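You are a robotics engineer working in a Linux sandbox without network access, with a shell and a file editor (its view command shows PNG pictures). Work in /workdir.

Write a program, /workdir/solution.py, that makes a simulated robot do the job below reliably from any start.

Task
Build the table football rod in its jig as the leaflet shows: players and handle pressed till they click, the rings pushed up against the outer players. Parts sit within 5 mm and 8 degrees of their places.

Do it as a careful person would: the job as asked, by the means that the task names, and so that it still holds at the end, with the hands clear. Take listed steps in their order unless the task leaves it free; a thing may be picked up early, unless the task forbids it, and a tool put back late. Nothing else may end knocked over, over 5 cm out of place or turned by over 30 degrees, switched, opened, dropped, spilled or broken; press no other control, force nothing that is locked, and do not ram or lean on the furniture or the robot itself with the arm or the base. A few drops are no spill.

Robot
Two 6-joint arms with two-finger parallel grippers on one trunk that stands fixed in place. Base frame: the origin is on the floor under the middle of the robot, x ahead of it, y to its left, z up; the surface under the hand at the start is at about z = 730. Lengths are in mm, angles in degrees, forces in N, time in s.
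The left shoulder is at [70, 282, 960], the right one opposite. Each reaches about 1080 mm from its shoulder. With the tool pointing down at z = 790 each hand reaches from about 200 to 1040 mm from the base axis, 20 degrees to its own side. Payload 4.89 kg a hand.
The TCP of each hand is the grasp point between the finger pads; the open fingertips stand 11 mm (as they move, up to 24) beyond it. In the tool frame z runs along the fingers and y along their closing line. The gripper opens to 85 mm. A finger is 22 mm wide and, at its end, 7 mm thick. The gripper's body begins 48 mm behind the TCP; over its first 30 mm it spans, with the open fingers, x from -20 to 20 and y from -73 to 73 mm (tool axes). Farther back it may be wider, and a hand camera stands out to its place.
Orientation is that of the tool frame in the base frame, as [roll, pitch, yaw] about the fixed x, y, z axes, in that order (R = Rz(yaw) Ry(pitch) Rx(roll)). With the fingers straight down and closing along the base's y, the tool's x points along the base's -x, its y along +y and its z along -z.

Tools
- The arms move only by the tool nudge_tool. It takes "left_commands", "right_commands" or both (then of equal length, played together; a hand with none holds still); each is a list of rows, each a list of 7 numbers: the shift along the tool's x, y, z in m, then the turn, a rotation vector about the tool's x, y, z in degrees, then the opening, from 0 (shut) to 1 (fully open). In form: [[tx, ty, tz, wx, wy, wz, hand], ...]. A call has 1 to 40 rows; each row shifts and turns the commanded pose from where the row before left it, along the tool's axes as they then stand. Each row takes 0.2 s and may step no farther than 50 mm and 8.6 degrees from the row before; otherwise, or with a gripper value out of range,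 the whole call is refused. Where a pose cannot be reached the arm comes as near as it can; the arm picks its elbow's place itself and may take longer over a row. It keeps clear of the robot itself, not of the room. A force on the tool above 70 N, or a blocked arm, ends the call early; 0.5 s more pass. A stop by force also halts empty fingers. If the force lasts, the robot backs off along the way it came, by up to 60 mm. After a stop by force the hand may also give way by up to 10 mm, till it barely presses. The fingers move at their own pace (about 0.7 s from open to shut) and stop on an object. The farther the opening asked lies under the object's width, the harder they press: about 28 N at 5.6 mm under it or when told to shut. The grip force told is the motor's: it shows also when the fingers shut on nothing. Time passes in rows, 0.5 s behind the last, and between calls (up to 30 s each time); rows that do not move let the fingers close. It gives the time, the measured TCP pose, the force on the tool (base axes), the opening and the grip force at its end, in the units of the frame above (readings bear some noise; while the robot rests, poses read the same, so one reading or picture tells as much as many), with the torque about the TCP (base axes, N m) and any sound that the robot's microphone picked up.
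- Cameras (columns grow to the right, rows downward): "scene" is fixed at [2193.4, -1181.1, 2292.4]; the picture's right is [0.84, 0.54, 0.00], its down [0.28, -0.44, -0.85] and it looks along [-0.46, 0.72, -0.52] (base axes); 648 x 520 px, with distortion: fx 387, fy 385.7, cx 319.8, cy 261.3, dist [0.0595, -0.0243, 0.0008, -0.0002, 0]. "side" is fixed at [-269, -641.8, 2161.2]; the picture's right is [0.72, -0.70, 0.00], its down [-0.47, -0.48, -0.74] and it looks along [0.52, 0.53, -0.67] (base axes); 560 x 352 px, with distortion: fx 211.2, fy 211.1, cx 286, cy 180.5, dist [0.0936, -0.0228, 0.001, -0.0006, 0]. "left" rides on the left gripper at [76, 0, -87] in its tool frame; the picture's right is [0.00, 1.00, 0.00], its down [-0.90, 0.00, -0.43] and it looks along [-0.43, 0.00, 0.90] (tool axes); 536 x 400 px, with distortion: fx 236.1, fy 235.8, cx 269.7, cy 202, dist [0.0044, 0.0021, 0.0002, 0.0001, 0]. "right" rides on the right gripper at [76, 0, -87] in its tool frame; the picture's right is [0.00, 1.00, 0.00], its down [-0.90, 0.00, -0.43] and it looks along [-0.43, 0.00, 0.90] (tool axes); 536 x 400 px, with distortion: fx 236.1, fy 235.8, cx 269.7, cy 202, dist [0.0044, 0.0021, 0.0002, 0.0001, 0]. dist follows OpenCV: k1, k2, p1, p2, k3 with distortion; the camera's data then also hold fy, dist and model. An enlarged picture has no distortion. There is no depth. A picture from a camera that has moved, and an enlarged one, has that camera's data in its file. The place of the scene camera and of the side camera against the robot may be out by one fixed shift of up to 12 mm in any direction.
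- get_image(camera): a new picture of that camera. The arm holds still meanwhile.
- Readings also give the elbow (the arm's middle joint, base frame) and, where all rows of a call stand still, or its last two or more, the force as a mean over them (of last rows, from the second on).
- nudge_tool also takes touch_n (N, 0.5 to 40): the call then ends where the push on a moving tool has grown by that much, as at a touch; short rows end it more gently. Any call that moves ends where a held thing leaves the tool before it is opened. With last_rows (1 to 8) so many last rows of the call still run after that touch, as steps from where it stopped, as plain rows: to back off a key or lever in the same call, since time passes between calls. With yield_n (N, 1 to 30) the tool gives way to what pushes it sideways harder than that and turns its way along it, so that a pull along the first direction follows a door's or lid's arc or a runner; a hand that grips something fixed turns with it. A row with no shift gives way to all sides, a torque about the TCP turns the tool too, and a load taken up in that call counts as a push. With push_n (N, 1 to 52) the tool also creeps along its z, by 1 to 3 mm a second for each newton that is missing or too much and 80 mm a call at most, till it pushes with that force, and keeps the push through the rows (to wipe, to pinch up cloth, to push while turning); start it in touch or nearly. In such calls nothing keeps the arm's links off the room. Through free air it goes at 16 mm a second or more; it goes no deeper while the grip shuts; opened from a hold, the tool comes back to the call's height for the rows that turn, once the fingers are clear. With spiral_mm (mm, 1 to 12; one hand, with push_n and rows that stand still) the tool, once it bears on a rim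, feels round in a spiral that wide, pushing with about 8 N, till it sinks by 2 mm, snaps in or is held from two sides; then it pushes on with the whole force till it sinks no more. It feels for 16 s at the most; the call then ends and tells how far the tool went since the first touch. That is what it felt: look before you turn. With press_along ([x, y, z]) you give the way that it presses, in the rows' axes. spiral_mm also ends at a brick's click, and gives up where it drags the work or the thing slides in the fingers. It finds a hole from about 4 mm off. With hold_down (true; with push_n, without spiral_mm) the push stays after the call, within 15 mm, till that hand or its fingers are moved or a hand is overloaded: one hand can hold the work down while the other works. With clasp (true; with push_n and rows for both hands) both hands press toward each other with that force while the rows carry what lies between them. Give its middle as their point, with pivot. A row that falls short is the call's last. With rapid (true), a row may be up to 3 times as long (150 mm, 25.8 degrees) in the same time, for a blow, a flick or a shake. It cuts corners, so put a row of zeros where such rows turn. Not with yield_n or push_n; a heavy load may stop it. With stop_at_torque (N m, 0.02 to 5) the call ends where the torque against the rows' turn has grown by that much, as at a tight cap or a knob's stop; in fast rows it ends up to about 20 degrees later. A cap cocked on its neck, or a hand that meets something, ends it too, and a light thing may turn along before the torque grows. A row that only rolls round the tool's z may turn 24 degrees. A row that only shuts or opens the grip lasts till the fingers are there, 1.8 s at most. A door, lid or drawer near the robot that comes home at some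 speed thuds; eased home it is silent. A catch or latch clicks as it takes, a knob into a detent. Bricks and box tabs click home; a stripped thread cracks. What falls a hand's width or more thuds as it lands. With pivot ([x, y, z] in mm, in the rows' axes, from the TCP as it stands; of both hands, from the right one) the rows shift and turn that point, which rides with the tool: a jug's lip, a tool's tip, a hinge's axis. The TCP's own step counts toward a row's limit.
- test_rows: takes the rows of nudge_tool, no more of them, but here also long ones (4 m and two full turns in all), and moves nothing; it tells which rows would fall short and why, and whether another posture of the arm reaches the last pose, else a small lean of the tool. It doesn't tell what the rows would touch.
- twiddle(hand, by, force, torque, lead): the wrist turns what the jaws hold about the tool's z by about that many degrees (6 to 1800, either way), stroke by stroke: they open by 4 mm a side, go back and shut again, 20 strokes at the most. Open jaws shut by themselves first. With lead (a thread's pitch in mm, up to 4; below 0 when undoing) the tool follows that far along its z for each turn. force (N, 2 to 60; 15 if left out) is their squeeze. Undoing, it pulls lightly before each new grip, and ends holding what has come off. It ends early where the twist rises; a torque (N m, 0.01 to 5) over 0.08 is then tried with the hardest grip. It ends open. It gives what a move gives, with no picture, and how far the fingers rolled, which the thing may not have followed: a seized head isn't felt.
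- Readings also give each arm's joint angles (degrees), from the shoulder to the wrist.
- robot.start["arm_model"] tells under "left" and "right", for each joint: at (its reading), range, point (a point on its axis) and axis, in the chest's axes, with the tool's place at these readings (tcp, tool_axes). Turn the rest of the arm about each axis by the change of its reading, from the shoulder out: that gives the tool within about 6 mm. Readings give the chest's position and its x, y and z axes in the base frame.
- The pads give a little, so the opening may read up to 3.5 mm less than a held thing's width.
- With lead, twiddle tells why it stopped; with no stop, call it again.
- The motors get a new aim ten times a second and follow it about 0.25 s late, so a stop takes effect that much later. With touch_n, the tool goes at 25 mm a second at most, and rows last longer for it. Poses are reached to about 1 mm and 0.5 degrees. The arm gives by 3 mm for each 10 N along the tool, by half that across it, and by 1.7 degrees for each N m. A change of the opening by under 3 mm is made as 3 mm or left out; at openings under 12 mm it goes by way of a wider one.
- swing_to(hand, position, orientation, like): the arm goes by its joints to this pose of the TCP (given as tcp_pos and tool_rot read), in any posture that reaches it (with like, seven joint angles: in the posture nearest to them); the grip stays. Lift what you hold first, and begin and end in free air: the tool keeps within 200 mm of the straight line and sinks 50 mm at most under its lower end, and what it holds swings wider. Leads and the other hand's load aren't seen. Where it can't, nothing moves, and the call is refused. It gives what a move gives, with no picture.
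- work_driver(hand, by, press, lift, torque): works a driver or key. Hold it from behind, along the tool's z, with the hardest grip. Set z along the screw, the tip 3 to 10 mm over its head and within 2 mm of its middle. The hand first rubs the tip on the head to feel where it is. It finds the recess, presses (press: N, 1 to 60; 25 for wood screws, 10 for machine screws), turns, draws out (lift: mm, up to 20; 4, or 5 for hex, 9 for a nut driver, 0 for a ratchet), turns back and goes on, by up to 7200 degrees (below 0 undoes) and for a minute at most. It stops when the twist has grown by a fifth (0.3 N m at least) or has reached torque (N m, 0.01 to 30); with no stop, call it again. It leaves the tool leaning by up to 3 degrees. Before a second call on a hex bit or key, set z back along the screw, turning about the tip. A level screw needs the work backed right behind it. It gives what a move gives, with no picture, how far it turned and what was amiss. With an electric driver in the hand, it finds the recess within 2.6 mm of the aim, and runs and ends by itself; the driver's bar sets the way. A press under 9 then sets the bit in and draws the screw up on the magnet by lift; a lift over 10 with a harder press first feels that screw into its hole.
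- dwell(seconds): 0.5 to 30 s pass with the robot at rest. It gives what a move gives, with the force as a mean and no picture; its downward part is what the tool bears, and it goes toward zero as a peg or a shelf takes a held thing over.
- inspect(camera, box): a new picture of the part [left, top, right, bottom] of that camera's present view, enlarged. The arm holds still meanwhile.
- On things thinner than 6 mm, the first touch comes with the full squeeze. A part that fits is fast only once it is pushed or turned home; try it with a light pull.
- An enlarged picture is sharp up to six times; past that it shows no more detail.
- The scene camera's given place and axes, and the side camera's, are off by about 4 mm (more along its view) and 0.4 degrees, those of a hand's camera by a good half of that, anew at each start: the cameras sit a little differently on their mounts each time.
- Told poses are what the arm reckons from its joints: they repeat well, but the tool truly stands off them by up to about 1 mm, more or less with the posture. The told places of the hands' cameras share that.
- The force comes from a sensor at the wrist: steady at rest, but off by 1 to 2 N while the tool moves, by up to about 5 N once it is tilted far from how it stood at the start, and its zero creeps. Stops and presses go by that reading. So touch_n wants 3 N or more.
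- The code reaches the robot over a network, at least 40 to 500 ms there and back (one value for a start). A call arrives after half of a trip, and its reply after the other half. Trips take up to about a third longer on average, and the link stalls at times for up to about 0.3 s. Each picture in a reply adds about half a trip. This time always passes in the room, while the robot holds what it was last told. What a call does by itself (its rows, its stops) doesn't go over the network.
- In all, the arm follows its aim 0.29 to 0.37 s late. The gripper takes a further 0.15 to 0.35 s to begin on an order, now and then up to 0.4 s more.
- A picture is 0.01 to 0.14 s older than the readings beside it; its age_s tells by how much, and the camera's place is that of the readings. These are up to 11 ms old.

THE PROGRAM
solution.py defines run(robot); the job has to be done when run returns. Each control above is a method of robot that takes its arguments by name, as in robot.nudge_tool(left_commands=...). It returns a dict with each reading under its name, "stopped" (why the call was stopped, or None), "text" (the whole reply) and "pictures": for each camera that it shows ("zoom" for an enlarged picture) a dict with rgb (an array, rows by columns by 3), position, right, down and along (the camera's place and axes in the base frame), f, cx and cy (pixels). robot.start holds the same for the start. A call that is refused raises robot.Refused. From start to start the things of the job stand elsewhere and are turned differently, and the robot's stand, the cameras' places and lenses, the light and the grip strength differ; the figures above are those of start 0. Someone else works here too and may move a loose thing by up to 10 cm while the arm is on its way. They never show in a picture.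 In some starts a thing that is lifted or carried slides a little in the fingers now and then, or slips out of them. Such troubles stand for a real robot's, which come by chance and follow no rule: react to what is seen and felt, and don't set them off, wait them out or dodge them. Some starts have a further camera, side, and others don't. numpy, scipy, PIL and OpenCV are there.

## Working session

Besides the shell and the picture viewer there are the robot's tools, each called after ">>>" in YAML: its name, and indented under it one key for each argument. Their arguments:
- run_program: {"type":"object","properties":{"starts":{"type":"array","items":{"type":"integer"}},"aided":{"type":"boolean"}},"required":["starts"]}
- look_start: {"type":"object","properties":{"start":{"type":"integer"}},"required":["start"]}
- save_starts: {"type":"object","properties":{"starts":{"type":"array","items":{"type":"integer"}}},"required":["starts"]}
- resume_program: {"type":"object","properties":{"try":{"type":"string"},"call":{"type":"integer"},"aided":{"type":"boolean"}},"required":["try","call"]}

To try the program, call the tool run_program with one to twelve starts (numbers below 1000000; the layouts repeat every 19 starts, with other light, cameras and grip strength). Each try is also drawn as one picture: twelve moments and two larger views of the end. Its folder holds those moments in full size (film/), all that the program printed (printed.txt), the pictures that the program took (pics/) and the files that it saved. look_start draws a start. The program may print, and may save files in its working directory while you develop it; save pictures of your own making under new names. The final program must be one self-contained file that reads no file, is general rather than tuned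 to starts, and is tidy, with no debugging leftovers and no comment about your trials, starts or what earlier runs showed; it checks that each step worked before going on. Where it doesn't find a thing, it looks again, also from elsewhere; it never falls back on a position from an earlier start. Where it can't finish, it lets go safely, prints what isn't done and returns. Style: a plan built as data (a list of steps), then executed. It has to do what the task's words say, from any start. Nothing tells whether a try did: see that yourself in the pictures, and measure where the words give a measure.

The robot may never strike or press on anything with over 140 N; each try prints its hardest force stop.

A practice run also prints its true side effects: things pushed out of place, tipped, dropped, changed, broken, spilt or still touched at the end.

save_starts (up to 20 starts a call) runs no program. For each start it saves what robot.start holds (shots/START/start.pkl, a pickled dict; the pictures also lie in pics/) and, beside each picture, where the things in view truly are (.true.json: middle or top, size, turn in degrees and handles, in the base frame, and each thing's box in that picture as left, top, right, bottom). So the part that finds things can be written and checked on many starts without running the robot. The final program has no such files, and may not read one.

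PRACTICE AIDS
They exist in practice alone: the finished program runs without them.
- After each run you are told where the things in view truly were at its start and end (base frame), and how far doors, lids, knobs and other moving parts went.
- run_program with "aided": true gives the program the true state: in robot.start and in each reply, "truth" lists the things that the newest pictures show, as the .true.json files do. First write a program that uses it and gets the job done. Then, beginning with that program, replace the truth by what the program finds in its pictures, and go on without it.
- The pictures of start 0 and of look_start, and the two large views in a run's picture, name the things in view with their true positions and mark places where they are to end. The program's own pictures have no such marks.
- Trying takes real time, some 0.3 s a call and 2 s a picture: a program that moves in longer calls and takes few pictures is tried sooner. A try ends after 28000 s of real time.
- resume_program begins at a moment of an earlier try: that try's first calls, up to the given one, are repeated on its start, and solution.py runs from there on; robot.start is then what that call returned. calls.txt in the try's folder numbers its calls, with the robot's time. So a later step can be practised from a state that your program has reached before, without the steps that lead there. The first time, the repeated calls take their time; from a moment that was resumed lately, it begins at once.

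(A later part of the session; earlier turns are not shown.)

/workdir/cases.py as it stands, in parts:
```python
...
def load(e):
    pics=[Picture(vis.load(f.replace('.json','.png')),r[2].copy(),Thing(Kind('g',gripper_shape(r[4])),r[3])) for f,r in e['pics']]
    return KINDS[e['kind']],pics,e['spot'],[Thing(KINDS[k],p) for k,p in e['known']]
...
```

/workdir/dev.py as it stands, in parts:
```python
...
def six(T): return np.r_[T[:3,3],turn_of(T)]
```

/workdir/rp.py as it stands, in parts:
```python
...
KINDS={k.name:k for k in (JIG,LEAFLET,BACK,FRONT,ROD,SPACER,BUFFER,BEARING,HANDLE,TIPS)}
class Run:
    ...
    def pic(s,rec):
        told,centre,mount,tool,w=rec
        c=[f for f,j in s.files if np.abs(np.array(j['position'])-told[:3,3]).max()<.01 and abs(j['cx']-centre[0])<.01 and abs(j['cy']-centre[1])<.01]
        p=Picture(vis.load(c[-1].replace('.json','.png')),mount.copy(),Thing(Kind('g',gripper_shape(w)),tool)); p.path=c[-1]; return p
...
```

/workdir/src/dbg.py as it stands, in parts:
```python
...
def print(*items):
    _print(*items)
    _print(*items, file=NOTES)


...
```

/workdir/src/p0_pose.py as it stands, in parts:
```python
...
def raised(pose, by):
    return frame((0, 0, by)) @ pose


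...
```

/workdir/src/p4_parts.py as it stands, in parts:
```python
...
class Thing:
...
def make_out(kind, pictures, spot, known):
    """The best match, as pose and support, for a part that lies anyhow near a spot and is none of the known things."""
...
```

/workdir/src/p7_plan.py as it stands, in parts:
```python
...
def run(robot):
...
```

```bash
cd /workdir && cp solution.py bak/final_1200.py && ls runs | tail -12 && for s in 503 504 505 506 507; do echo "== $s"; ls runs/057_start$s | head -20; grep -v "^ " runs/057_start$s/printed.txt | cut -c1-160 | uniq -c | head -30; done; cat src/dbg.py | head -170
```

```text
054_start411
055_start411
055_start417
056_start411
057_start500
057_start501
057_start502
057_start503
057_start504
057_start505
057_start506
057_start507
== 503
calls.txt
film
film.png
log.pkl
notes.txt
pics
printed.txt
solution.py
states.pkl
      1 Trouble in 'lay the middle front shell': the front shell slipped out of the fingers
      1 Trouble in 'thread the left spacer': the spacer slipped out of the fingers
      1 Trouble in 'thread the left buffer': the buffer slipped out of the fingers
      1 Trouble in 'thread the left buffer': the buffer lies where no hand can take it
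      7 Trouble in 'thread the right buffer': the buffer lies where no hand can take it
      1 Not done: thread the right buffer; thread the bearing; put the handle on; press the left player if it has popped open; press the middle player if it has popped 
== 504
calls.txt
film
film.png
log.pkl
notes.txt
pics
printed.txt
solution.py
states.pkl
      1 Trouble in 'lay the left front shell': the front shell slipped out of the fingers
      1 Trouble in 'lay the middle front shell': the front shell slipped out of the fingers
      1 Trouble in 'put the handle on': the handle slipped out of the fingers
      6 Trouble in 'put the handle on': the handle lies where no hand can take it
      1 Not done: put the handle on; press the left player if it has popped open; press the middle player if it has popped open; press the right player if it has popped
== 505
calls.txt
film
film.png
log.pkl
notes.txt
pics
printed.txt
solution.py
states.pkl
      1 Trouble in 'lay the left front shell': the front shell slipped out of the fingers
      1 Trouble in 'thread the left buffer': the buffer slipped out of the fingers
      1 Trouble in 'thread the left buffer': the buffer lies where no hand can take it
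      7 Trouble in 'thread the right buffer': the buffer lies where no hand can take it
      1 Not done: thread the right buffer; thread the bearing; put the handle on; press the left player if it has popped open; press the middle player if it has popped 
== 506
calls.txt
film
film.png
log.pkl
notes.txt
pics
printed.txt
solution.py
states.pkl
      1 Trouble in 'lay the right front shell': the front shell slipped out of the fingers
      6 Trouble in 'lay the right front shell': no front shell is to be had
      1 Not done: lay the right front shell; press the right player shut; thread the left spacer; thread the left buffer; thread the right spacer; thread the right buff
== 507
calls.txt
film
film.png
log.pkl
notes.txt
pics
printed.txt
solution.py
states.pkl
      1 Trouble in 'thread the left spacer': the spacer slipped out of the fingers
      1 Trouble in 'thread the left buffer': the buffer slipped out of the fingers
      1 Trouble in 'put the handle on': the handle slipped out of the fingers
      6 Trouble in 'put the handle on': no handle is to be had
      1 Not done: put the handle on; press the left player if it has popped open; press the middle player if it has popped open; press the right player if it has popped


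import pickle, time, sys, resource, base64, zlib
LOG, STATES, NOTES = [], {}, open("notes.txt", "w", buffering=1)
RESUME = None
_locate, _run, _carry_out, _print = locate, run, carry_out, print


def note(*items):
    def show(v):
        if isinstance(v, np.ndarray) and v.shape == (4, 4):
            return "(%.1f %.1f %.1f | %.1f %.1f %.1f)" % (*v[:3, 3], *turn_of(v))
        if isinstance(v, np.ndarray):
            return "[" + " ".join("%.1f" % x for x in v) + "]"
        return "%.2f" % v if isinstance(v, (float, np.floating)) else str(v)
    _print(*map(show, items), file=NOTES)


def print(*items):
    _print(*items)
    _print(*items, file=NOTES)


def locate(pictures, kind, guess, loose, hiders=(), loose_mount=(0, 0, 0, 0, 0, 0)):
    pics = [(p.told.copy(), p.centre, p.mount.copy(), p.gripper.pose, p.gripper.kind.shape.solids[0, 1] * 2 + 1) for p in pictures]
    out = _locate(pictures, kind, guess, loose, hiders, loose_mount)
    LOG.append(dict(pics=pics, kind=kind.name, guess=guess.copy(), loose=np.array(loose), by=sys._getframe(2 if sys._getframe(1).f_code.co_name == "identify" else 1).f_code.co_name,
                    hiders=[(t.kind.name, t.pose.copy()) for t in hiders], out=out))
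    return out


def carry_out(job, step):
    spy = job.arms["left"].robot
    dump = lambda things: [(t.kind.name, t.pose.copy()) for t in things]
    STATES[step.text] = dict(call=spy.n, fixed=dump(job.fixed), built=dump(job.built), loose=dump(job.loose), surveys=job.surveys,
                             out=[a.side for a in job.out], green=None if job.ground is None else np.packbits(job.ground.shares["green"] > 0.5),
                             arms={s: dict(jig=a.jig, mount=a.mount.copy(), opening=a.opening, aim=a.aim, pose=a.pose) for s, a in job.arms.items()})
    note("AT call", spy.n, "cpu", time.process_time(), "MB", resource.getrusage(resource.RUSAGE_SELF).ru_maxrss // 1024)
    return _carry_out(job, step)


class Spy:
    def __init__(self, robot):
        self._r, self.start, self.Refused, self.known, self.n, self.last = robot, robot.start, robot.Refused, [], 0, None
        self.see(robot.start, True)

    def see(self, reply, quiet=False):
        self.truth = reply.get("truth") or []
        for t in self.truth:
            c = np.array(t["centre"])
            if not any(n == t["name"] and np.abs(c - k).max() < 3 for n, k in self.known):
                self.known.append((t["name"], c))
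                if not quiet and "nozzle" not in t["name"]:
                    note("      TRUE", t["name"], t["centre"], t["yaw"], t["tilt"], t["foot_top_z"])

    def __getattr__(self, name):
        def call(**k):
            self.n += 1
            reply = getattr(self._r, name)(**k)
            if name in ("get_image", "inspect"):
                self.see(reply)
            elif name == "nudge_tool":
                self.last, text = reply, reply["text"]
                if "heard" in text or (reply["stopped"] and "as much as was asked" not in str(reply["stopped"])):
                    note("      CALL", self.n, reply.get("clock"), str(reply["stopped"])[:100], text[text.find("heard"):][:40].split("\n")[0] if "heard" in text else "")
            return reply
        return call


def resumed_job(spy):
    state, start = pickle.loads(zlib.decompress(base64.b64decode(RESUME)))
    kinds = {k.name: k for k in (JIG, LEAFLET, BACK, FRONT, ROD, SPACER, BUFFER, BEARING, HANDLE)}
    spy.start, spy.n = start, state["call"]
    job = Job(spy)
    for name in ("fixed", "built", "loose"):
        setattr(job, name, [Thing(kinds[k], p) for k, p in state[name]])
    job.surveys, job.out = state["surveys"], [job.arms[s] for s in state["out"]]
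    job.ground = TopView([], 730)
    job.ground.shares["green"] = np.ones(TopView.SIZE) if state.get("green") is None else np.unpackbits(state["green"]).reshape(TopView.SIZE) * 1.0
    for s, a in job.arms.items():
        d = state["arms"][s]
        a.jig, a.opening, a.aim, a.pose = d["jig"], d["opening"], d["aim"], d["pose"]
        a.mount[:] = d["mount"]
    return job, state["step"]


def run(robot):
    global Job, PLAN
    spy = Spy(robot)
    STATES["start"] = {k: v for k, v in robot.start.items() if k != "pictures"}
    if not RESUME:
        STATES["start"]["pictures"] = {s: {**robot.start["pictures"][s], "rgb": np.zeros_like(robot.start["pictures"][s]["rgb"])} for s in ("left", "right")}
    try:
        if RESUME:
            job, text = resumed_job(spy)
            STATES["start"] = spy.start
            if "experiment" in globals():
                return experiment(job, spy)
            Job = lambda robot: job
            PLAN = PLAN[[s.text for s in PLAN].index(text):]
        _run(spy)
    finally:
        pickle.dump(LOG, open("log.pkl", "wb"))
        pickle.dump(STATES, open("states.pkl", "wb"))


DROPS = None    # (seed, chance per part, kinds)
_play = Arm.play


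def play(self, rows, **options):
    spy = self.robot
    if DROPS and self.load:
        if "rng" not in spy.__dict__:
            spy.rng, spy.load, spy.dropped = np.random.default_rng(DROPS[0] + int(spy.start["left_tcp_pos"][0] * 10)), None, set()
        if spy.load is not self.load:
            step = [k for k in STATES][-1]
            spy.load, spy.left = self.load, None
            if step not in spy.dropped and self.load.kind.name in DROPS[2] and spy.rng.random() < DROPS[1]:
                spy.dropped.add(step)
                spy.left = int(spy.rng.integers(3, 14 if self.load.kind in (*RINGS, HANDLE, ROD) else 22))
        if spy.left is not None and not options:
            if spy.left >= len(rows):
                spy.left -= len(rows)
            else:
                k, spy.left = spy.left, None
                _play(self, rows[:k]) if k else None
                load, opening, self.load = self.load, self.opening, None
                lean = spy.rng.random() < 0.6 and self.pose[2, 3] > 825 and load.kind is not ROD
                if lean:
                    a = spy.rng.uniform(-1, 1, 2) * (40, 25)
                    _play(self, self.rows([raised(self.aim, 25) @ frame(turn=(*a, 0))]))
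                    spin = np.sign(a[0]) * spy.rng.uniform(0, 8)
                    _play(self, [[0, 0, 0, spin, 0, 0, min(1, (self.width + 25) / 85)]] * 3)
                else:
                    _play(self, [r[:6] + [min(1, (self.width + 14) / 85)] for r in rows[k:k + 3]])
                note("      DROP", load.kind.name, self.pose, "lean", lean, "call", spy.n)
                self.load, self.least_width = load, 99
                try:
                    return _play(self, [self.row(np.eye(4))])
                finally:
                    self.opening = 45
    return _play(self, rows, **options)


Arm.play = play
_examine = Job.examine


def examine(self, kind, near, again=True):
    spy = self.arms["left"].robot
    n, known = len(LOG), [(t.kind.name, t.pose.copy()) for t in self.known]
    out = _examine(self, kind, near, again)
    truth = [t for t in spy.truth if kind.name in t["name"]]
    note("      TRUTH", *[(t["centre"], t["yaw"], t["tilt"], t["foot_top_z"]) for t in truth])
    STATES["start"].setdefault("examined", []).append(dict(kind=kind.name, near=near, known=known, log=(n, len(LOG)), truth=truth, pics=EXAMINED[:]))
    return out


Job.examine = examine
_make_out, EXAMINED = make_out, []


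def make_out(kind, pictures, spot, known):
    EXAMINED[:] = [spot, [(p.told.copy(), p.centre, p.mount.copy(), p.gripper.pose, 85) for p in pictures]]
    return _make_out(kind, pictures, spot, known)
```

```bash
cd /workdir && for s in 503 504 505 506; do echo "== $s"; ls runs/057_start$s/film; ls runs/057_start$s/pics | wc -l; grep -n "DROP" runs/057_start$s/notes.txt; done; awk '/DROP/{c++} c>=1' runs/057_start506/notes.txt | cut -c1-220 | head -60
```

```text
== 503
00_0s.png
01_23s.png
02_54s.png
03_121s.png
04_158s.png
05_211s.png
06_264s.png
07_326s.png
08_406s.png
09_556s.png
10_689s.png
11_856s.png
224
95:      DROP front shell (434.3 -16.3 833.4 | -11.1 -179.5 -0.0) lean False call 182
141:      DROP spacer (476.7 298.9 859.5 | -114.8 111.6 -37.0) lean True call 285
168:      DROP buffer (572.5 -23.6 833.3 | 127.2 -127.2 0.1) lean False call 334
== 504
00_0s.png
01_25s.png
02_73s.png
03_121s.png
04_153s.png
05_199s.png
06_285s.png
07_353s.png
08_446s.png
09_555s.png
10_763s.png
11_873s.png
242
72:      DROP front shell (555.3 179.6 833.8 | -146.1 -105.0 0.1) lean False call 135
98:      DROP front shell (520.1 -122.5 858.7 | -67.8 146.5 19.2) lean True call 195
229:      DROP handle (721.4 -320.5 859.3 | 107.0 108.8 5.2) lean True call 449
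== 505
00_0s.png
01_25s.png
02_49s.png
03_100s.png
04_152s.png
05_189s.png
06_241s.png
07_308s.png
08_384s.png
09_527s.png
10_654s.png
11_805s.png
198
78:      DROP front shell (376.5 232.5 833.4 | 95.0 152.9 -0.2) lean False call 140
149:      DROP buffer (573.9 138.3 859.4 | -101.6 101.8 -20.1) lean True call 293
== 506
00_0s.png
01_24s.png
02_63s.png
03_93s.png
04_138s.png
05_179s.png
06_239s.png
07_301s.png
08_373s.png
09_471s.png
10_627s.png
11_752s.png
266
107:      DROP front shell (534.5 -228.4 858.4 | 1.2 -153.2 38.4) lean True call 226
      DROP front shell (534.5 -228.4 858.4 | 1.2 -153.2 38.4) lean True call 226
Trouble in 'lay the right front shell': the front shell slipped out of the fingers
STEP lay the right front shell
      TRUE player front shell [542.0, -237.0, 786.0] -100.00 5 [774.0, 799.0]
   looks front shell (537.6 -244.0 764.5 | -5.6 21.7 -16.8) 0.33
examine front shell (539.1 -241.7 750.6 | 0.0 0.0 6.8) -> (540.6 -240.6 774.7 | 161.0 -21.0 -27.5) 0.53
      TRUTH ([557.0, 150.0, 782.0], -90.0, 0, [775.0, 789.0]) ([557.0, -41.0, 782.0], -90.0, 0, [775.0, 789.0]) ([542.0, -237.0, 786.0], -100.0, 5, [774.0, 799.0])
survey 
    jig (555.9 -40.9 730.6 | 0.1 0.1 -0.1) 
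    leaflet (800.1 -123.5 730.6 | 0.0 0.0 6.0) 
    spacer (672.8 148.5 752.0 | 0.0 0.0 91.1) 
    spacer (672.6 73.8 751.3 | 0.0 0.0 93.0) 
    bearing (672.3 3.9 753.4 | 0.0 0.0 90.6) 
    buffer (673.0 -75.1 750.4 | 0.0 0.0 92.1) 
    buffer (673.4 -139.2 749.3 | 0.0 0.0 89.4) 
    handle (672.3 -254.4 748.9 | -0.0 -0.0 -90.7)
Trouble in 'lay the right front shell': no front shell is to be had
STEP lay the right front shell
survey 
    jig (555.9 -40.9 730.6 | 0.1 0.1 -0.1) 
    leaflet (800.1 -123.5 730.6 | 0.0 0.0 6.0) 
    spacer (672.7 149.0 750.6 | 0.0 0.0 89.1) 
    spacer (672.4 74.0 750.3 | 0.0 0.0 90.3) 
    bearing (672.3 4.0 751.7 | 0.0 0.0 89.7) 
    buffer (673.1 -75.8 750.1 | 0.0 0.0 91.7) 
    buffer (672.4 -139.7 750.2 | 0.0 0.0 87.7) 
    handle (671.9 -254.9 749.0 | -0.0 -0.0 -90.1)
Trouble in 'lay the right front shell': no front shell is to be had
STEP lay the right front shell
survey 
    jig (555.9 -40.9 730.6 | 0.1 0.1 -0.1) 
    leaflet (800.1 -123.5 730.6 | 0.0 0.0 6.0) 
    spacer (672.7 149.0 751.2 | 0.0 0.0 90.7) 
    spacer (672.5 74.1 751.0 | 0.0 0.0 91.9) 
    bearing (672.4 4.1 752.5 | 0.0 0.0 91.2) 
    buffer (673.7 -75.0 750.0 | 0.0 0.0 92.6) 
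    buffer (673.8 -138.9 749.6 | 0.0 0.0 88.5) 
    handle (670.7 -252.8 750.0 | 0.0 0.0 89.2)
Trouble in 'lay the right front shell': no front shell is to be had
STEP lay the right front shell
survey 
    jig (555.9 -40.9 730.6 | 0.1 0.1 -0.1) 
    leaflet (800.1 -123.5 730.6 | 0.0 0.0 6.0) 
    spacer (672.7 148.5 750.6 | 0.0 0.0 88.3) 
    spacer (672.5 73.4 750.3 | 0.0 0.0 90.8) 
    bearing (672.5 3.6 752.0 | 0.0 0.0 90.3) 
    buffer (673.2 -76.0 750.2 | 0.0 0.0 92.1) 
    buffer (673.0 -139.8 749.7 | 0.0 0.0 86.2) 
    handle (671.0 -255.2 748.9 | -0.0 -0.0 -90.8)
Trouble in 'lay the right front shell': no front shell is to be had
STEP lay the right front shell
survey 
    jig (555.9 -40.9 730.6 | 0.1 0.1 -0.1) 
    leaflet (800.1 -123.5 730.6 | 0.0 0.0 6.0) 
    spacer (672.8 148.7 750.6 | 0.0 0.0 90.6) 
    spacer (672.4 73.6 750.1 | 0.0 0.0 92.0) 
    bearing (672.6 3.5 751.5 | 0.0 0.0 91.2) 
    buffer (672.2 -76.1 750.9 | 0.0 0.0 91.4) 
    buffer (672.6 -139.8 750.2 | 0.0 0.0 90.2) 
    handle (671.8 -255.1 749.6 | -0.0 -0.0 -90.1)
```

```bash
cd /workdir && cat rp.py mont.py res.py; cat src/p2_picture.py src/p3_sight.py
```

```text
from dev import *
import pickle
KINDS={k.name:k for k in (JIG,LEAFLET,BACK,FRONT,ROD,SPACER,BUFFER,BEARING,HANDLE,TIPS)}
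class Run:
    def __init__(s,name):
        s.dir=glob.glob(f'runs/{name}*')[0]; s.log=pickle.load(open(s.dir+'/log.pkl','rb'))
        s.files=[(f,json.load(open(f))) for f in sorted(glob.glob(s.dir+'/pics/*.json')) if 'true' not in f]
    def pic(s,rec):
        told,centre,mount,tool,w=rec
        c=[f for f,j in s.files if np.abs(np.array(j['position'])-told[:3,3]).max()<.01 and abs(j['cx']-centre[0])<.01 and abs(j['cy']-centre[1])<.01]
        p=Picture(vis.load(c[-1].replace('.json','.png')),mount.copy(),Thing(Kind('g',gripper_shape(w)),tool)); p.path=c[-1]; return p
    def args(s,i):
        e=s.log[i]; return [s.pic(r) for r in e['pics']],KINDS[e['kind']],e['guess'],e['loose'],[Thing(KINDS[k],T) for k,T in e['hiders']]
    def list(s,by=None):
        for i,e in enumerate(s.log):
            if e['by'] not in ('recognise','<genexpr>','find_jig','calibrate') and (by is None or e['by'] in by): print(i,e['by'],e['kind'],os.path.basename(s.pic(e['pics'][0]).path),six(inverse(e['guess'])@e['out'][0]),round(e['out'][1],2))
    def show(s,i,scale=1.5,more=()):
        pics,kind,guess,loose,hid=s.args(i); p=pics[0]
        im=cv2.resize((255*(p.rgb/255.)**.7).astype(np.uint8),None,fx=scale,fy=scale,interpolation=cv2.INTER_CUBIC)
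        for j,col in zip((i,*more),((0,255,255),(255,255,0),(255,0,255))):
            _,kind,_,_,hid=s.args(j)
            a,b=p.visible_edges(Thing(kind,s.log[j]['out'][0]),hid)
            for u,v in zip(p.project(a*.8+b*.2),p.project(a*.2+b*.8)):
                f=lambda q: tuple(int(round(c*16)) for c in ((q+.5)*scale-.5))
                cv2.line(im,f(u),f(v),col,1,cv2.LINE_AA,4)
        return im
import sys
from PIL import Image
out,cols,rotf=sys.argv[1],int(sys.argv[2]),int(sys.argv[3]); fs=sys.argv[4:]
ims=[Image.open(f).convert('RGB') for f in fs]
w=max(i.width for i in ims);h=max(i.height for i in ims)
W=Image.new('RGB',(w*cols,h*((len(ims)+cols-1)//cols)))
for k,i in enumerate(ims): W.paste(i.rotate(180) if rotf else i,(k%cols*w,k//cols*h))
W.save(out)
"""python3 res.py RUN 'step text' [exp.py]: builds a solution.py that resumes at that step"""
import sys,glob,pickle,base64,zlib,subprocess
subprocess.run('bash build.sh',shell=True)
d=glob.glob(f'runs/{sys.argv[1]}*')[0]; S=pickle.load(open(d+'/states.pkl','rb'))
k=[k for k in S if sys.argv[2] in k][0]; st=dict(S[k],step=k)
with open('solution.py','a') as f:
    f.write('\nRESUME = %r\n'%base64.b64encode(zlib.compress(pickle.dumps((st,S['start'])))).decode())
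    if len(sys.argv)>3: f.write(open(sys.argv[3]).read())
print(d,k,'call',st['call'])
# ------------------------------------------------------------------ matching shapes to pictures

def ramp(value, low, high):
    return np.clip((value - low) / (high - low), 0, 1)


def colour_shares(rgb):
    """How much each pixel looks like each material (0 to 255), judged against the table's green so light cancels."""
    red, green, blue = np.moveaxis(np.log(cv2.GaussianBlur(np.float32(rgb), (0, 0), 0.7) + 8), -1, 0)
    table = (green - red > 0.15) & (green - blue > 0.03) & (green > np.log(45))
    a, b, light = (value - (np.median(value[table]) if table.sum() > 500 else usual)
                   for value, usual in ((red - green, -0.35), (blue - green, -0.22), (green, np.log(135))))
    hue, shade = a + 0.33 * b, light - 1.1 * b    # both stay the same in a shadow
    brightest = light + np.maximum(np.maximum(a - 0.45, b - 0.25), 0)
    green = ramp(hue, 0.32, 0.18) * ramp(b, 0.3, 0.15)
    shares = {"green": green,
              "other": 1 - green,
              "red": ramp(hue, 0.75, 1.15) * ramp(light + a, -0.6, -0.2),
              "white": ramp(light + 2 * b, -0.1, 1.1) * ramp(hue, 0.1, 0.25) * ramp(hue, 0.9, 0.6),
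              "black": ramp(brightest, -0.25, -0.65) * ramp(shade, -0.5, -0.9),
              "blue": ramp(b - a, 0.35, 0.65),
              "wood": ramp(hue, 0.2, 0.35) * ramp(hue, 1.1, 0.85) * ramp(shade, -0.5, -0.1),
              "brown": ramp(hue, 0.35, 0.5) * ramp(hue, 1.4, 1.1) * ramp(shade, 0.3, -0.4) * ramp(shade, -1.3, -0.9)}
    return {name: np.uint8(255 * share + 0.5) for name, share in shares.items()}


class Picture:
    """A hand camera's picture. `mount` is the camera's offset from its told place, shared by all its pictures."""

    def __init__(self, data, mount, gripper):
        self.rgb = np.asarray(data["rgb"])
        self.told = frame(data["position"])
        axes = np.column_stack([data["right"], data["down"], data["along"]])
        self.told[:3, :3] = Rotation.from_matrix(axes).as_matrix()
        self.mount, self.gripper = mount, gripper
        self.focal = np.array([data["f"], data.get("fy", data["f"])], float)
        self.centre = np.array([data["cx"], data["cy"]], float)
        self.dist = data.get("dist", np.zeros(5))
        self.tone = cv2.GaussianBlur(np.log(np.float32(self.rgb) + 25), (0, 0), 0.7)

    @cached_property
    def plain_colours(self):
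        return colour_shares(self.rgb)

    @cached_property
    def colours(self):
        return self.plain_colours

    @property
    def pose(self):
        return self.told @ self.mount

    def project(self, points):
        local = carry(inverse(self.pose), points)
        x, y = np.moveaxis(local[..., :2] / np.maximum(local[..., 2:], 1), -1, 0)
        k1, k2, p1, p2, k3 = self.dist
        r2 = np.minimum(x * x + y * y, 2.2)
        scale = 1 + r2 * (k1 + r2 * (k2 + r2 * k3))
        bent = np.stack([x * scale + 2 * p1 * x * y + p2 * (r2 + 2 * x * x),
                         y * scale + 2 * p2 * x * y + p1 * (r2 + 2 * y * y)], -1)
        return self.centre + self.focal * bent

    def sees(self, points, hiders=()):
        pixels = self.project(points)
        seen = ((pixels > 2) & (pixels < np.array(self.rgb.shape[1::-1]) - 3)).all(-1)
        seen[seen] = ~blocked(points[seen], self.pose[:3, 3], [self.gripper, *hiders])
        return seen

    def fade(self, things, to):
        """Weakens the colours where the things show, and at the border."""
        weight = np.pad(np.ones(np.subtract(self.rgb.shape[:2], 2), np.float32), 1)
        for thing in things:
            for solid in thing.kind.shape.solids:
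                corners = carry(thing.pose, list(product(*zip(solid[:3], solid[3:6]))))
                if carry(inverse(self.pose), corners)[:, 2].min() > 10:
                    cv2.fillConvexPoly(weight, cv2.convexHull(np.int32(self.project(corners))), to)
        self.colours = {colour: np.uint8(share * weight) for colour, share in self.colours.items()}

    @staticmethod
    def sample(image, pixels):
        flat = pixels.reshape(-1, pixels.shape[-2], 2).astype(np.float32)
        values = cv2.remap(image, flat, None, cv2.INTER_LINEAR, borderMode=cv2.BORDER_REPLICATE)
        return values.reshape(*pixels.shape[:-1], -1)

    def share(self, colour, pixels, plain=False):
        """How much the pixels show a colour (0 to 1); with `plain`, as before any fading."""
        return np.float32(self.sample((self.plain_colours if plain else self.colours)[colour], pixels)[..., 0]) / 255

    def visible_edges(self, thing, hiders):
        a, b = carry(thing.pose, thing.kind.shape.outline(carry(inverse(thing.pose), self.pose[:3, 3])))
        hiders = [thing, *hiders]
        keep = self.sees(0.8 * a + 0.2 * b, hiders) & self.sees(0.2 * a + 0.8 * b, hiders)
        keep &= np.linalg.norm(self.project(a) - self.project(b), axis=1) > 1
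        return a[keep], b[keep]

    def across_edges(self, a, b, pose, offsets, width):
        """The step in colour at offsets (mm) across each edge a-b, the size of a pixel there, and how the
        edge's offset changes with small moves of the shape at `pose` and of the camera."""
        middle, pa, pb = (a + b) / 2, self.project(a), self.project(b)
        normal = unit(pb - pa)[:, ::-1] * [1, -1]
        pixel = np.maximum(carry(inverse(self.pose), middle)[:, 2], 30) / self.focal[0]
        line = pa[:, None] + np.linspace(0.1, 0.9, 7)[:, None] * (pb - pa)[:, None]
        grid = line[:, :, None] + offsets[:, None] * (normal / pixel[:, None])[:, None, None]
        reach = (np.maximum(0.7, width / pixel)[:, None] * normal)[:, None, None]
        step = (self.sample(self.tone, grid + reach) - self.sample(self.tone, grid - reach)).mean(1)
        moves = [about @ frame(d[:3], d[3:]) @ inverse(about)
                 for about, size in ((pose, 0.01), (self.pose, -0.01)) for d in np.eye(6) * size]
        shifts = [dot(self.project(carry(move, middle)) - self.project(middle), normal) * pixel for move in moves]
        return np.linalg.norm(step, axis=-1), pixel, np.stack(shifts, 1) / 0.01


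def locate(pictures, kind, guess, loose, hiders=(), loose_mount=(0, 0, 0, 0, 0, 0)):
    """Matches a shape's edges, starting from a guess with the spreads `loose` (mm and degrees, in its own axes).

    Gives the pose and the share of edges that are borne out. With `loose_mount` it also corrects the camera's mount.
    """
    spread, state = np.r_[loose, loose_mount].astype(float), np.zeros(12)
    mount, chance = pictures[0].mount.copy(), np.random.default_rng(0)

    def apply():
        shift = state * spread
        pictures[0].mount[:] = mount @ frame(shift[6:9], shift[9:])
        return guess @ frame(shift[:3], shift[3:6])

    def measure(offsets, width):
        pose = apply()
        edges = [(picture, *picture.visible_edges(Thing(kind, pose), hiders)) for picture in pictures]
        found = [picture.across_edges(a, b, pose, offsets, width) for picture, a, b in edges if len(a)]
        if sum(len(steps) for steps, _, _ in found) < 6:
            raise LookupError
        steps, pixel, slopes = (np.concatenate(values) for values in zip(*found))
        return steps / kind.shape.contrast, pixel, slopes * spread

    try:
        _, pixel, slopes = measure(np.zeros(1), 0.2)
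        doubt, fine = np.sqrt((slopes ** 2).sum(1).mean()), max(0.3, 0.5 * np.median(pixel))
        for scale in (1.0, 0.5, 0.25, 0.12):
            if doubt * scale > fine:
                offsets = np.linspace(-1, 1, 61) * 3 * doubt * scale
                steps, _, slopes = measure(offsets, 0.2 + 0.15 * doubt * scale)
                tries = chance.normal(size=(4000, 12)) * scale * np.linspace(0, 1, 4000)[:, None] ** 0.2
                index = np.clip(np.rint(30 + tries @ slopes.T / (offsets[1] - offsets[0])), 0, 60).astype(int)
                score = np.log1p(np.minimum(steps, 5))[np.arange(len(steps)), index].mean(1)
                state += tries[np.argmax(score - 0.01 * (((state + tries) ** 2) * (spread > 0)).sum(1))]
        for reach in np.array([4.0, 2.5, 2.0]) * fine:
            offsets = np.linspace(-1.3, 1.3, 27) * reach
            steps, pixel, slopes = measure(offsets, 0.2)
            found, weight = strongest_steps(steps, offsets, reach)
            noise, change = np.hypot(0.15, 0.25 * pixel), np.zeros(12)
            for softness in (3.0, 2.0, 1.5, 1.2, 1.0, 1.0):
                miss = (found - slopes @ change) / noise
                trust = 0.3 * weight / noise ** 2 / (1 + (miss / softness) ** 2)
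                normal = slopes.T @ (slopes * trust[:, None]) + np.eye(12)
                change = np.linalg.solve(normal, slopes.T @ (trust * found) - state)
            state += change
    except LookupError:
        state[:] = 0
        return apply(), 0.0
    return apply(), float(np.mean(weight * (np.abs(miss) < 2.2)))


def strongest_steps(steps, offsets, reach):
    """For each edge the offset of its best peak, and how clear that is (0 to 1)."""
    inner = steps[:, 1:-1]
    peaks = (inner >= steps[:, :-2]) & (inner > steps[:, 2:])
    score = peaks * np.sqrt(np.minimum(inner, 5)) * np.exp(-0.7 * (offsets[1:-1] / reach) ** 2)
    best, rows = score.argmax(1) + 1, np.arange(len(steps))
    before, top, after = (steps[rows, best + k] for k in (-1, 0, 1))
    between = np.clip(0.5 * (before - after) / np.minimum(before - 2 * top + after, -1e-9), -1, 1)
    return offsets[best] + between * (offsets[1] - offsets[0]), (score.max(1) > 0) * top ** 2 / (top ** 2 + 0.36)


# ------------------------------------------------------------------ spotting things by their colours

class TopView:
    """The colour shares on a level plane, averaged over the pictures so that moving shadows and glints fade."""

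    CORNER, SIZE, CELL = np.array([100.0, -860.0]), (520, 800), 2.0

    def __init__(self, pictures, height):
        summed, total = defaultdict(float), 0.0
        cells = np.moveaxis(np.indices(np.array(self.SIZE) // 4), 0, -1) * 4 + 1.5
        spots = np.dstack([cells * self.CELL + self.CORNER, np.full(cells.shape[:2], height)])
        for picture in pictures:
            steepness = unit(picture.pose[:3, 3] - spots)[..., 2]
            seen = steepness > 0.5
            seen[seen] = picture.sees(spots[seen])
            weight = cv2.erode(seen.astype(np.uint8), np.ones((2, 2))) * steepness ** 6
            pixels, weight = (cv2.resize(np.float32(a), self.SIZE[::-1]) for a in (picture.project(spots), weight))
            total += weight
            for colour in picture.colours:
                summed[colour] += weight * picture.share(colour, pixels)
        total = np.where(total > 0.01, total, np.nan)    # NaN where no picture shows the plane
        self.height, self.shares = height, {colour: share / total for colour, share in summed.items()}

    def at(self, colour, points):
        cells = np.clip(np.rint((points[:, :2] - self.CORNER) / self.CELL), 0, np.subtract(self.SIZE, 1)).astype(int)
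        return self.shares[colour][cells[:, 0], cells[:, 1]]

    def table(self):
        """The cells within the outline of the green top."""
        green = cv2.morphologyEx(np.uint8(self.shares["green"] > 0.7), cv2.MORPH_OPEN, np.ones((13, 13)))
        return cv2.fillConvexPoly(green, cv2.convexHull(cv2.findNonZero(green)), 1) > 0 if green.any() else green > 0

    def mean(self, colour, cells, points, yaw=0.0):
        """The mean share at the points of a thing that stands turned by `yaw` at each of the cells; NaN if unseen."""
        shifts = np.rint(points @ level((0, 0, 0), yaw)[:2, :2].T / self.CELL).astype(int) @ (self.SIZE[1], 1)
        values = self.shares[colour].take((cells @ (self.SIZE[1], 1))[:, None] + shifts, mode="clip")
        count = np.isfinite(values).sum(1)
        return np.where(count >= 0.5 * len(points), np.nansum(values, 1) / np.maximum(count, 1), np.nan)

    def spot(self, looks, yaws, least, within):
        """Where the looks fit, as (score, pose) pairs from the best down. A look is a colour, the points that have it,
        and groups of points that don't."""
        anchor = looks[0][1].mean(0)
        cells = np.argwhere((self.shares[looks[0][0]] > 0.3) & within)
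        cells = cells[(cells % max(1, int(np.sqrt(len(cells) / 6000))) == 0).all(1)]
        scores = np.zeros((len(cells), len(yaws)))
        for k, yaw in enumerate(yaws):
            for colour, inside, outsides in looks:
                there, *around = (self.mean(colour, cells, points - anchor, yaw) for points in (inside, *outsides))
                scores[:, k] += np.nan_to_num(there - np.fmax.reduce([np.zeros(len(cells)), *around])) / len(looks)
        found, best = [], scores.max(1)
        while len(cells) and best.max() > least:
            k = best.argmax()
            pose = level([*cells[k] * self.CELL + self.CORNER, self.height], yaws[scores[k].argmax()])
            found.append((best[k], pose @ frame([*-anchor, 0])))
            best[np.linalg.norm(cells - cells[k], axis=1) * self.CELL < 25] = 0
        return found


def fit_looks(pictures, looks, start, spreads):
    """The plane near `start` on which the looks fit best, leaning as it may, and their score there."""
    chance, states = np.random.default_rng(0), np.zeros((1, 6))

    def share(colour, points):
        placed = carry(start, states[:, None, :3] + points @ turns.transpose(0, 2, 1)[:, :2])
        in_view = [p.sees(carry(start, points @ np.eye(2, 3))).any() + 0.01 for p in pictures]
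        return np.average([p.share(colour, p.project(placed)).mean(1) for p in pictures], 0, in_view)

    for scale in (1.6, 0.7, 0.4, 0.25, 0.15, 0.1):
        states = np.repeat(states, 3200 // len(states), axis=0)
        states += chance.normal(size=states.shape) * spreads * scale * chance.random((len(states), 1)) ** 0.5
        turns = Rotation.from_euler("xyz", states[:, 3:], degrees=True).as_matrix()
        scores = np.zeros(len(states))
        for colour, inside, outsides in looks:
            around = np.max([np.zeros(len(states)), *(share(colour, points) for points in outsides)], axis=0)
            scores += (share(colour, inside) - around) / len(looks)
        best = np.argsort(-scores)[:40]
        states = states[best]
    return start @ frame(states[0, :3], turn_of(turns[best[0]])), scores.max()


def patch(xs, ys, counts=(4, 4)):
    return np.array([(x, y) for x in np.linspace(*xs, counts[0]) for y in np.linspace(*ys, counts[1])])


def block(colour, xs, half, ends=True):
    """The look of a block of one colour with less of it at its sides, and beyond its ends."""
    inner = (xs[0] + 3, xs[1] - 3)
    count = int(np.clip((xs[1] - xs[0]) // 8, 3, 30))
    outsides = [patch(inner, (y, y), (count, 1)) for y in (-half - 8, half + 8)]
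    outsides += [patch((x, x), (4 - half, half - 4), (1, 5)) for x in (xs[0] - 9, xs[1] + 9) if ends]
    return colour, patch(inner, (3 - half, half - 3), (count, 5)), outsides


def flat_ring_looks(colour, bore, radius):
    spokes = np.stack([np.cos(np.arange(12) * np.pi / 6), np.sin(np.arange(12) * np.pi / 6)], 1)
    return [(colour, spokes * (bore + radius) / 2, np.split(spokes * (radius + 9), 4))]


def shell_looks(front):
    stripe, chest = patch((26, 29), (-10, 10), (2, 5)), patch((35, 39), (-12, 12), (2, 5))
    return [block("red", (0, 22), 16.9, ends=False), block("white", (-20, 0), 13.9), block("red", (-47.6, -31.8), 9.9),
            block("black", (-64, -47.6), 12), ("red", chest, [patch((52, 58), (-6, 6), (2, 3))]),
            ("red", chest, [stripe]) if front else ("red", stripe, [])]


def rod_looks(bare):
    """`bare` is how much of each end has the plain table on both sides."""
    def line(first, last, y=0):
        return patch((first, last), (y, y), (10, 1))

    ends = ((bare - 300, -292), (300 - bare, 292))
    return [("other", line(-190, 190), []),
            *[("other", line(*end), [line(*end, y) for y in (-16, 16)]) for end in ends],
            *[("other", line(286 * s, 296 * s), [line(304 * s, 314 * s)]) for s in (-1, 1)]]


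def jig_looks():
    inside = [patch((-62, 58), (-212, 212), (2, 12)), patch((-40, 40), (-212, 212), (4, 2)), patch((0, 0), (-140, 140))]
    sides = [patch((x, x), (-212, 212), (1, 12)) for x in (-86, 82)]
    ends = [patch((-62, 58), (y, y)) for y in (-237, 237)]
    return [("wood", np.vstack(inside), sides + ends), *[("green", side, [np.vstack(inside)]) for side in sides]]


def leaflet_looks():
    return [("other", patch((8, 20), (-200, 200), (2, 20)), [patch((-6, -12), (-200, 200), (2, 20))]),
            *[("other", patch((6, 16), (185 * s, 203 * s)), [patch((0, 10), (218 * s, 232 * s))]) for s in (-1, 1)],
            ("white", patch((8, 60), (-200, 200), (4, 20)), [])]
```

```bash
cd /workdir && export OMP_NUM_THREADS=1 && cat > t40.py <<'E'
from rp import *
r=Run('057_start506'); S=pickle.load(open(r.dir+'/states.pkl','rb'))
ex=S['start']['examined']
for e in ex: print(e['kind'],six(e['near']),e['log'],[ (t['centre'],t['yaw'],t['tilt']) for t in e['truth']])
e=ex[-1]
pics=[r.pic(p) for p in e['pics'][1]]
print([p.path for p in pics])
for i in range(*e['log']):
    l=r.log[i]; print(i,six(l['guess']),'->',six(l['out'][0]),round(l['out'][1],2))
import subprocess
subprocess.run(['python3','mont.py','v/m.png','3','0']+[p.path for p in pics])
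E
python3 t40.py
```

```text
front shell [ 539.08 -241.72  831.47  -27.83   22.31    0.84] (98, 113) [([557.0, 150.0, 782.0], -90.0, 0), ([557.0, -41.0, 782.0], -90.0, 0), ([542.0, -237.0, 786.0], -100.0, 5)]
['runs/057_start506/pics/265_zoom.json', 'runs/057_start506/pics/267_zoom.json', 'runs/057_start506/pics/270_zoom.json']
98 [ 534.94 -244.25  758.02   -5.6    21.67  -16.76] -> [ 537.15 -242.47  766.13  -18.42   19.42  -12.36] 0.39
99 [ 537.01 -239.45  759.19   38.52   13.87  -24.23] -> [ 536.5  -241.36  760.77   28.72   16.82  -24.19] 0.4
100 [ 539.42 -237.3   763.46   82.55    3.8   -29.73] -> [ 538.3  -236.69  765.22   81.45   -0.15  -28.24] 0.34
101 [ 540.75 -239.06  768.34  126.31   -8.94  -32.86] -> [ 540.39 -239.    770.18  136.57  -11.73  -32.15] 0.43
102 [ 540.22 -243.7   770.98  169.48  -25.29  -32.7 ] -> [ 540.57 -240.69  774.69  161.35  -21.15  -27.42] 0.44
103 [ 538.15 -248.5   769.81 -137.35   30.84   17.65] -> [ 538.   -247.33  771.32 -141.8    30.22   14.35] 0.33
104 [ 535.74 -250.65  765.54  -93.7    30.54    3.9 ] -> [ 534.03 -251.41  765.92  -85.11   30.19   -2.84] 0.37
105 [ 534.41 -248.89  760.65  -49.72   27.29   -7.42] -> [ 536.01 -244.97  764.28  -52.83   25.48   -5.54] 0.49
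106 [ 538.3  -236.69  765.22   81.45   -0.15  -28.24] -> [ 537.52 -238.56  766.21   83.19    4.68  -23.58] 0.38
107 [ 534.03 -251.41  765.92  -85.11   30.19   -2.84] -> [ 533.22 -254.08  766.53  -77.65   30.5    -5.18] 0.39
108 [ 536.01 -244.97  764.28  -52.83   25.48   -5.54] -> [ 537.49 -243.42  766.38  -45.5    20.02   -6.54] 0.57
109 [ 540.39 -239.    770.18  136.57  -11.73  -32.15] -> [ 540.47 -238.76  771.57  140.23  -12.72  -30.89] 0.38
110 [ 540.57 -240.69  774.69  161.35  -21.15  -27.42] -> [ 540.6  -240.6   774.71  160.96  -20.99  -27.47] 0.42
111 [ 537.49 -243.42  766.38  -45.5    20.02   -6.54] -> [ 537.52 -243.31  766.53  -44.43   19.96   -6.95] 0.55
112 [ 540.6  -240.6   774.71  160.96  -20.99  -27.47] -> [ 540.6  -240.6   774.71  160.98  -20.99  -27.46] 0.42Traceback (most recent call last):
  File "/workdir/mont.py", line 4, in <module>
    ims=[Image.open(f).convert('RGB') for f in fs]
         ~~~~~~~~~~^^^
    raise UnidentifiedImageError(msg)
PIL.UnidentifiedImageError: cannot identify image file 'runs/057_start506/pics/265_zoom.json'
```

View /workdir/v/m.png

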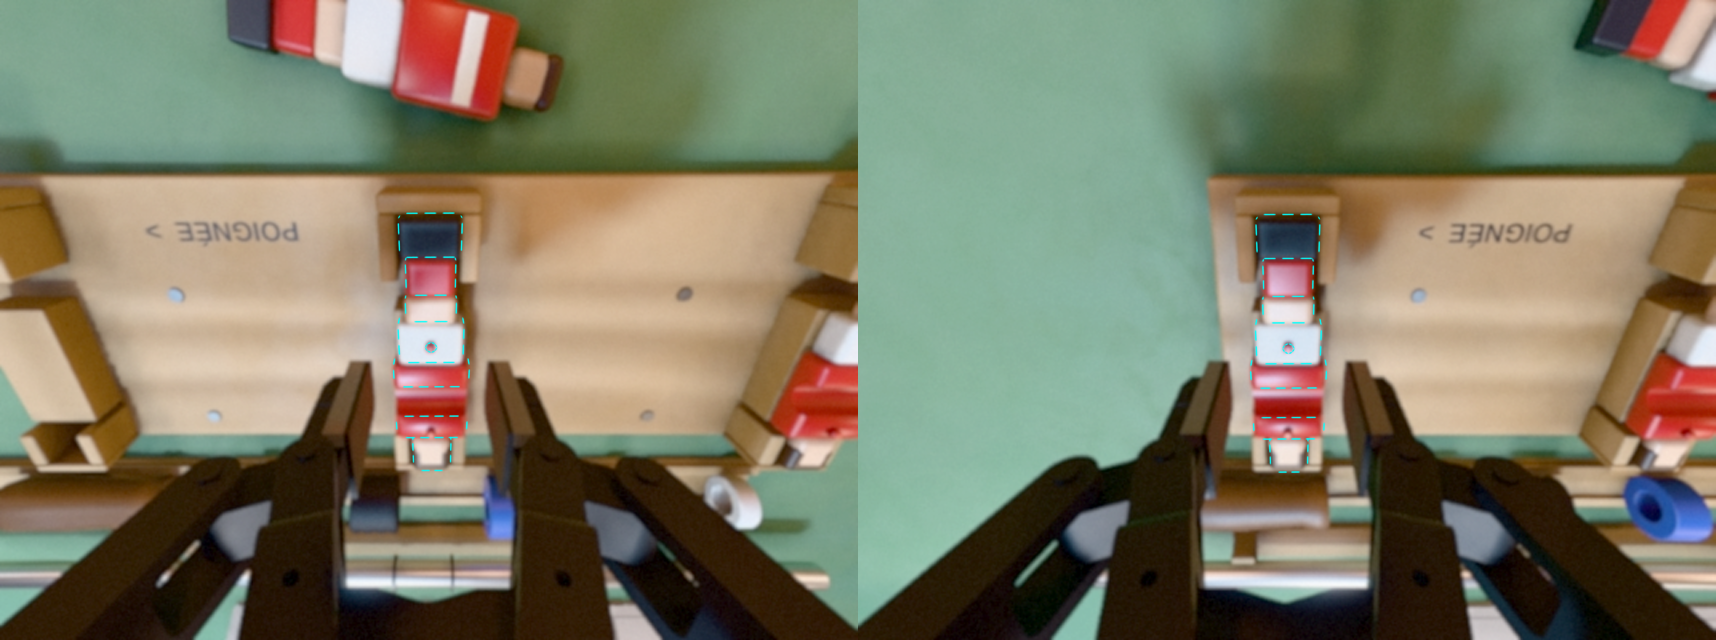

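```bash
cd /workdir && python3 mont.py v/m.png 3 0 runs/057_start506/pics/{265,267,270}_zoom.png
```

```text
(no output)
```

View /workdir/v/m.png

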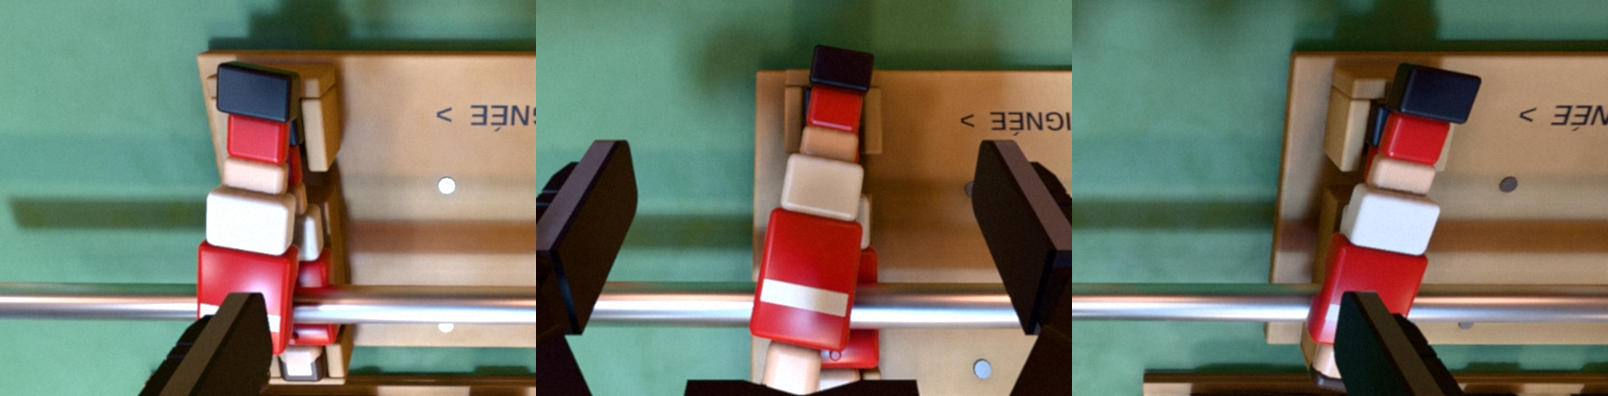

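```bash
cd /workdir && export OMP_NUM_THREADS=1 && cat dev.py | head -30; cat cases.py | head -60; cat > t40.py <<'E'
from rp import *
r=Run('057_start506'); S=pickle.load(open(r.dir+'/states.pkl','rb'))
e=S['start']['examined'][-1]
known=[Thing(KINDS[k],T) for k,T in e['known']]
for rise in (0,20,35,45):
    pics=[r.pic(p) for p in e['pics'][1]]
    t=time.time()
    pose,s=make_out(KINDS[e['kind']],pics,raised(e['pics'][0],rise),known)
    print(rise,six(pose),s,time.time()-t)
E
python3 t40.py
```

```text
import glob,json,os,re,time,sys
import vis
for f in sorted(glob.glob('/workdir/src/p[0-4]_*.py')): exec(compile(open(f).read(),f,'exec'))
np.set_printoptions(suppress=True,precision=2,linewidth=200)
MOUNT=np.eye(4); MOUNT[:3,:3]=Rotation.from_matrix(np.array([[0,1,0],[-.9028,0,-.4301],[-.4301,0,.9028]]).T).as_matrix(); MOUNT[:3,3]=[75.5,0,-87.1]
def getpic(path,mount=None,opening=85):
    p=Picture(vis.load(path),np.eye(4) if mount is None else mount,None); p.gripper=Thing(Kind("g",gripper_shape(opening)),p.told@inverse(MOUNT)); p.path=path
    return p
def survey(n):
    fs=sorted(f for f in glob.glob(f'runs/018_start{n}/pics/0*.png') if not f.split('/')[-1].startswith('000'))
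    M={'left':np.eye(4),'right':np.eye(4)}
    P=[getpic(f,M['left' if 'left' in f else 'right']) for f in fs]
    return [P[i] for i in (0,1,2,3,8,9)],P[4:8],P[10:14],json.load(open(f'runs/018_start{n}/truth.json'))
def draw(p,bodies,scale=1.5,gamma=.7):
    im=cv2.resize((255*(p.rgb/255.)**gamma).astype(np.uint8),None,fx=scale,fy=scale,interpolation=cv2.INTER_CUBIC)
    for k,t in enumerate(bodies):
        a,b=p.visible_edges(t,bodies[:k]+bodies[k+1:])
        for u,v in zip(p.project(a*.8+b*.2),p.project(a*.2+b*.8)):
            f=lambda q: tuple(int(round(c*16)) for c in ((q+.5)*scale-.5))
            cv2.line(im,f(u),f(v),(0,255,255),1,cv2.LINE_AA,4)
    return im
def six(T): return np.r_[T[:3,3],turn_of(T)]
from rp import *
import dev,ast
dev.note=lambda *a: None
def collect(names):
    out=[]
    for name in names:
        R=Run(name); L=open(R.dir+'/notes.txt').read().split('\n')
        groups=[]
        for i,e in enumerate(R.log):
            if len(e['pics'])==3:
                key=(e['kind'],e['pics'][0][0][:3,3].tobytes())
                if not groups or groups[-1][0]!=key: groups.append((key,[]))
                groups[-1][1].append(i)
        ex=[]
        for n,l in enumerate(L):
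            if l.startswith('examine'):
                looks=[float(x.split()[-1]) for x in L[max(0,n-2):n] if x.startswith('   looks')]
                if max(looks)<=0.15: continue
                m=re.match(r'examine (.*?) \((.*?) \| (.*?)\) -> \((.*?) \| (.*?)\) (.*)',l)
                f=lambda s:[float(x) for x in s.split()]
                t=next(x for x in L[n:] if 'TRUTH' in x)
                truth=[ast.literal_eval(x) for x in re.findall(r'\(\[.*?\]\)',t)]
                ex.append(dict(run=name,kind=m[1],spot=frame(f(m[2]),f(m[3])),old=(frame(f(m[4]),f(m[5])),float(m[6])),truth=truth))
        g=0
        for e in ex:
            for k in range(g,min(g+3,len(groups))):
                rec=R.log[groups[k][1][0]]
                if rec['kind']==e['kind'] and abs(rec['pics'][1][3][1,3]-e['spot'][1,3])<9:
                    e['pics']=[(R.pic(r).path,r) for r in rec['pics']]; e['known']=rec['hiders']; out.append(e); g=k+1; break
    return out
def load(e):
    pics=[Picture(vis.load(f.replace('.json','.png')),r[2].copy(),Thing(Kind('g',gripper_shape(r[4])),r[3])) for f,r in e['pics']]
    return KINDS[e['kind']],pics,e['spot'],[Thing(KINDS[k],p) for k,p in e['known']]
def judge(e,kind,pose):
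    mid=kind.middle(pose)[:3,3]
    if not e['truth']: return 999,0,0
    t=min(e['truth'],key=lambda t:np.linalg.norm(np.array(t[0])-mid))
    tilt=angle(pose[:3,2 if kind in SHELLS else 0],np.array([0,0,1.]))
    dt=abs(tilt-t[2]) if kind in SHELLS else min(abs(tilt-t[2]),abs(180-tilt-t[2]))
    return np.linalg.norm(np.array(t[0])-mid),dt,t[2]
def near(e): return min([np.hypot(*(np.array(t[0][:2])-e['spot'][:2,3])) for t in e['truth']]+[999])
if __name__=='__main__':
    C=collect(sys.argv[1:]); pickle.dump(C,open('cases.pkl','wb')); print(len(C))
    for n,e in enumerate(C): print(n,e['run'],e['kind'],'true at %.0f'%near(e),'old: err %.1f tilt err %.0f (%.0f)'%judge(e,KINDS[e['kind']],e['old'][0]),e['old'][1])Traceback (most recent call last):
  File "/workdir/t40.py", line 8, in <module>
    pose,s=make_out(KINDS[e['kind']],pics,raised(e['pics'][0],rise),known)
           ~~~~~~~~^^^^^^^^^^^^^^^^^^^^^^^^^^^^^^^^^^^^^^^^^^^^^^^^^^^^^^^
  File "/workdir/src/p4_parts.py", line 190, in make_out
    note("   looks", kind.name, plane, score)
    ^^^^
NameError: name 'note' is not defined. Did you mean: 'None'?
```

```bash
cd /workdir && export OMP_NUM_THREADS=1 && sed -i 's/^from rp import \*/from rp import *\nimport dev\ndev.note=lambda *a: print("   ",[six(x) if isinstance(x,np.ndarray) else x for x in a])/' t40.py && python3 t40.py; ls -t t3*.py | head -3; grep -l cases.pkl *.py; python3 -c "
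import pickle;C=pickle.load(open('cases.pkl','rb'));print(len(C))"; ls runs | sed 's/_start.*//' | uniq | tr '\n' ' '
```

```text
    ['   looks', 'front shell', array([ 538.63, -240.52,  763.43,    3.79,   16.78,  -14.73]), np.float64(0.31167688530323834)]
0 [ 539.08 -241.72  750.59    0.      0.      6.78] 0.0 6.154993534088135
    ['   looks', 'front shell', array([ 540.46, -237.04,  788.84,    2.79,   -3.18,   -7.55]), np.float64(0.40655337600037456)]
20 [ 542.35 -237.64  779.49   -0.33   -5.52   -9.74] 0.7388006077073095 8.712154388427734
    ['   looks', 'front shell', array([ 538.9 , -237.95,  791.16,   -0.83,   -6.17,   -9.92]), np.float64(0.42426843215300036)]
35 [ 542.35 -237.67  779.53   -0.55   -5.56   -9.74] 0.7181663240969497 7.458850860595703
    ['   looks', 'front shell', array([ 538.98, -237.46,  791.41,    6.36,   -8.24,   -9.91]), np.float64(0.4192764307141353)]
45 [ 542.32 -237.66  779.41   -0.42   -5.4    -9.76] 0.731115314983844 7.642137765884399
t37.py
t36.py
t35.py
cases.py
t16.py
t17.py
t18.py
99
002 003 004 005 006 007 008 009 010 011 012 013 014 015 016 017 018 019 020 021 022 023 024 025 026 027 028 029 030 031 032 033 034 035 036 037 038 039 040 041 042 043 044 045 046 047 049 050 051 052 053 054 055 056 057 
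```

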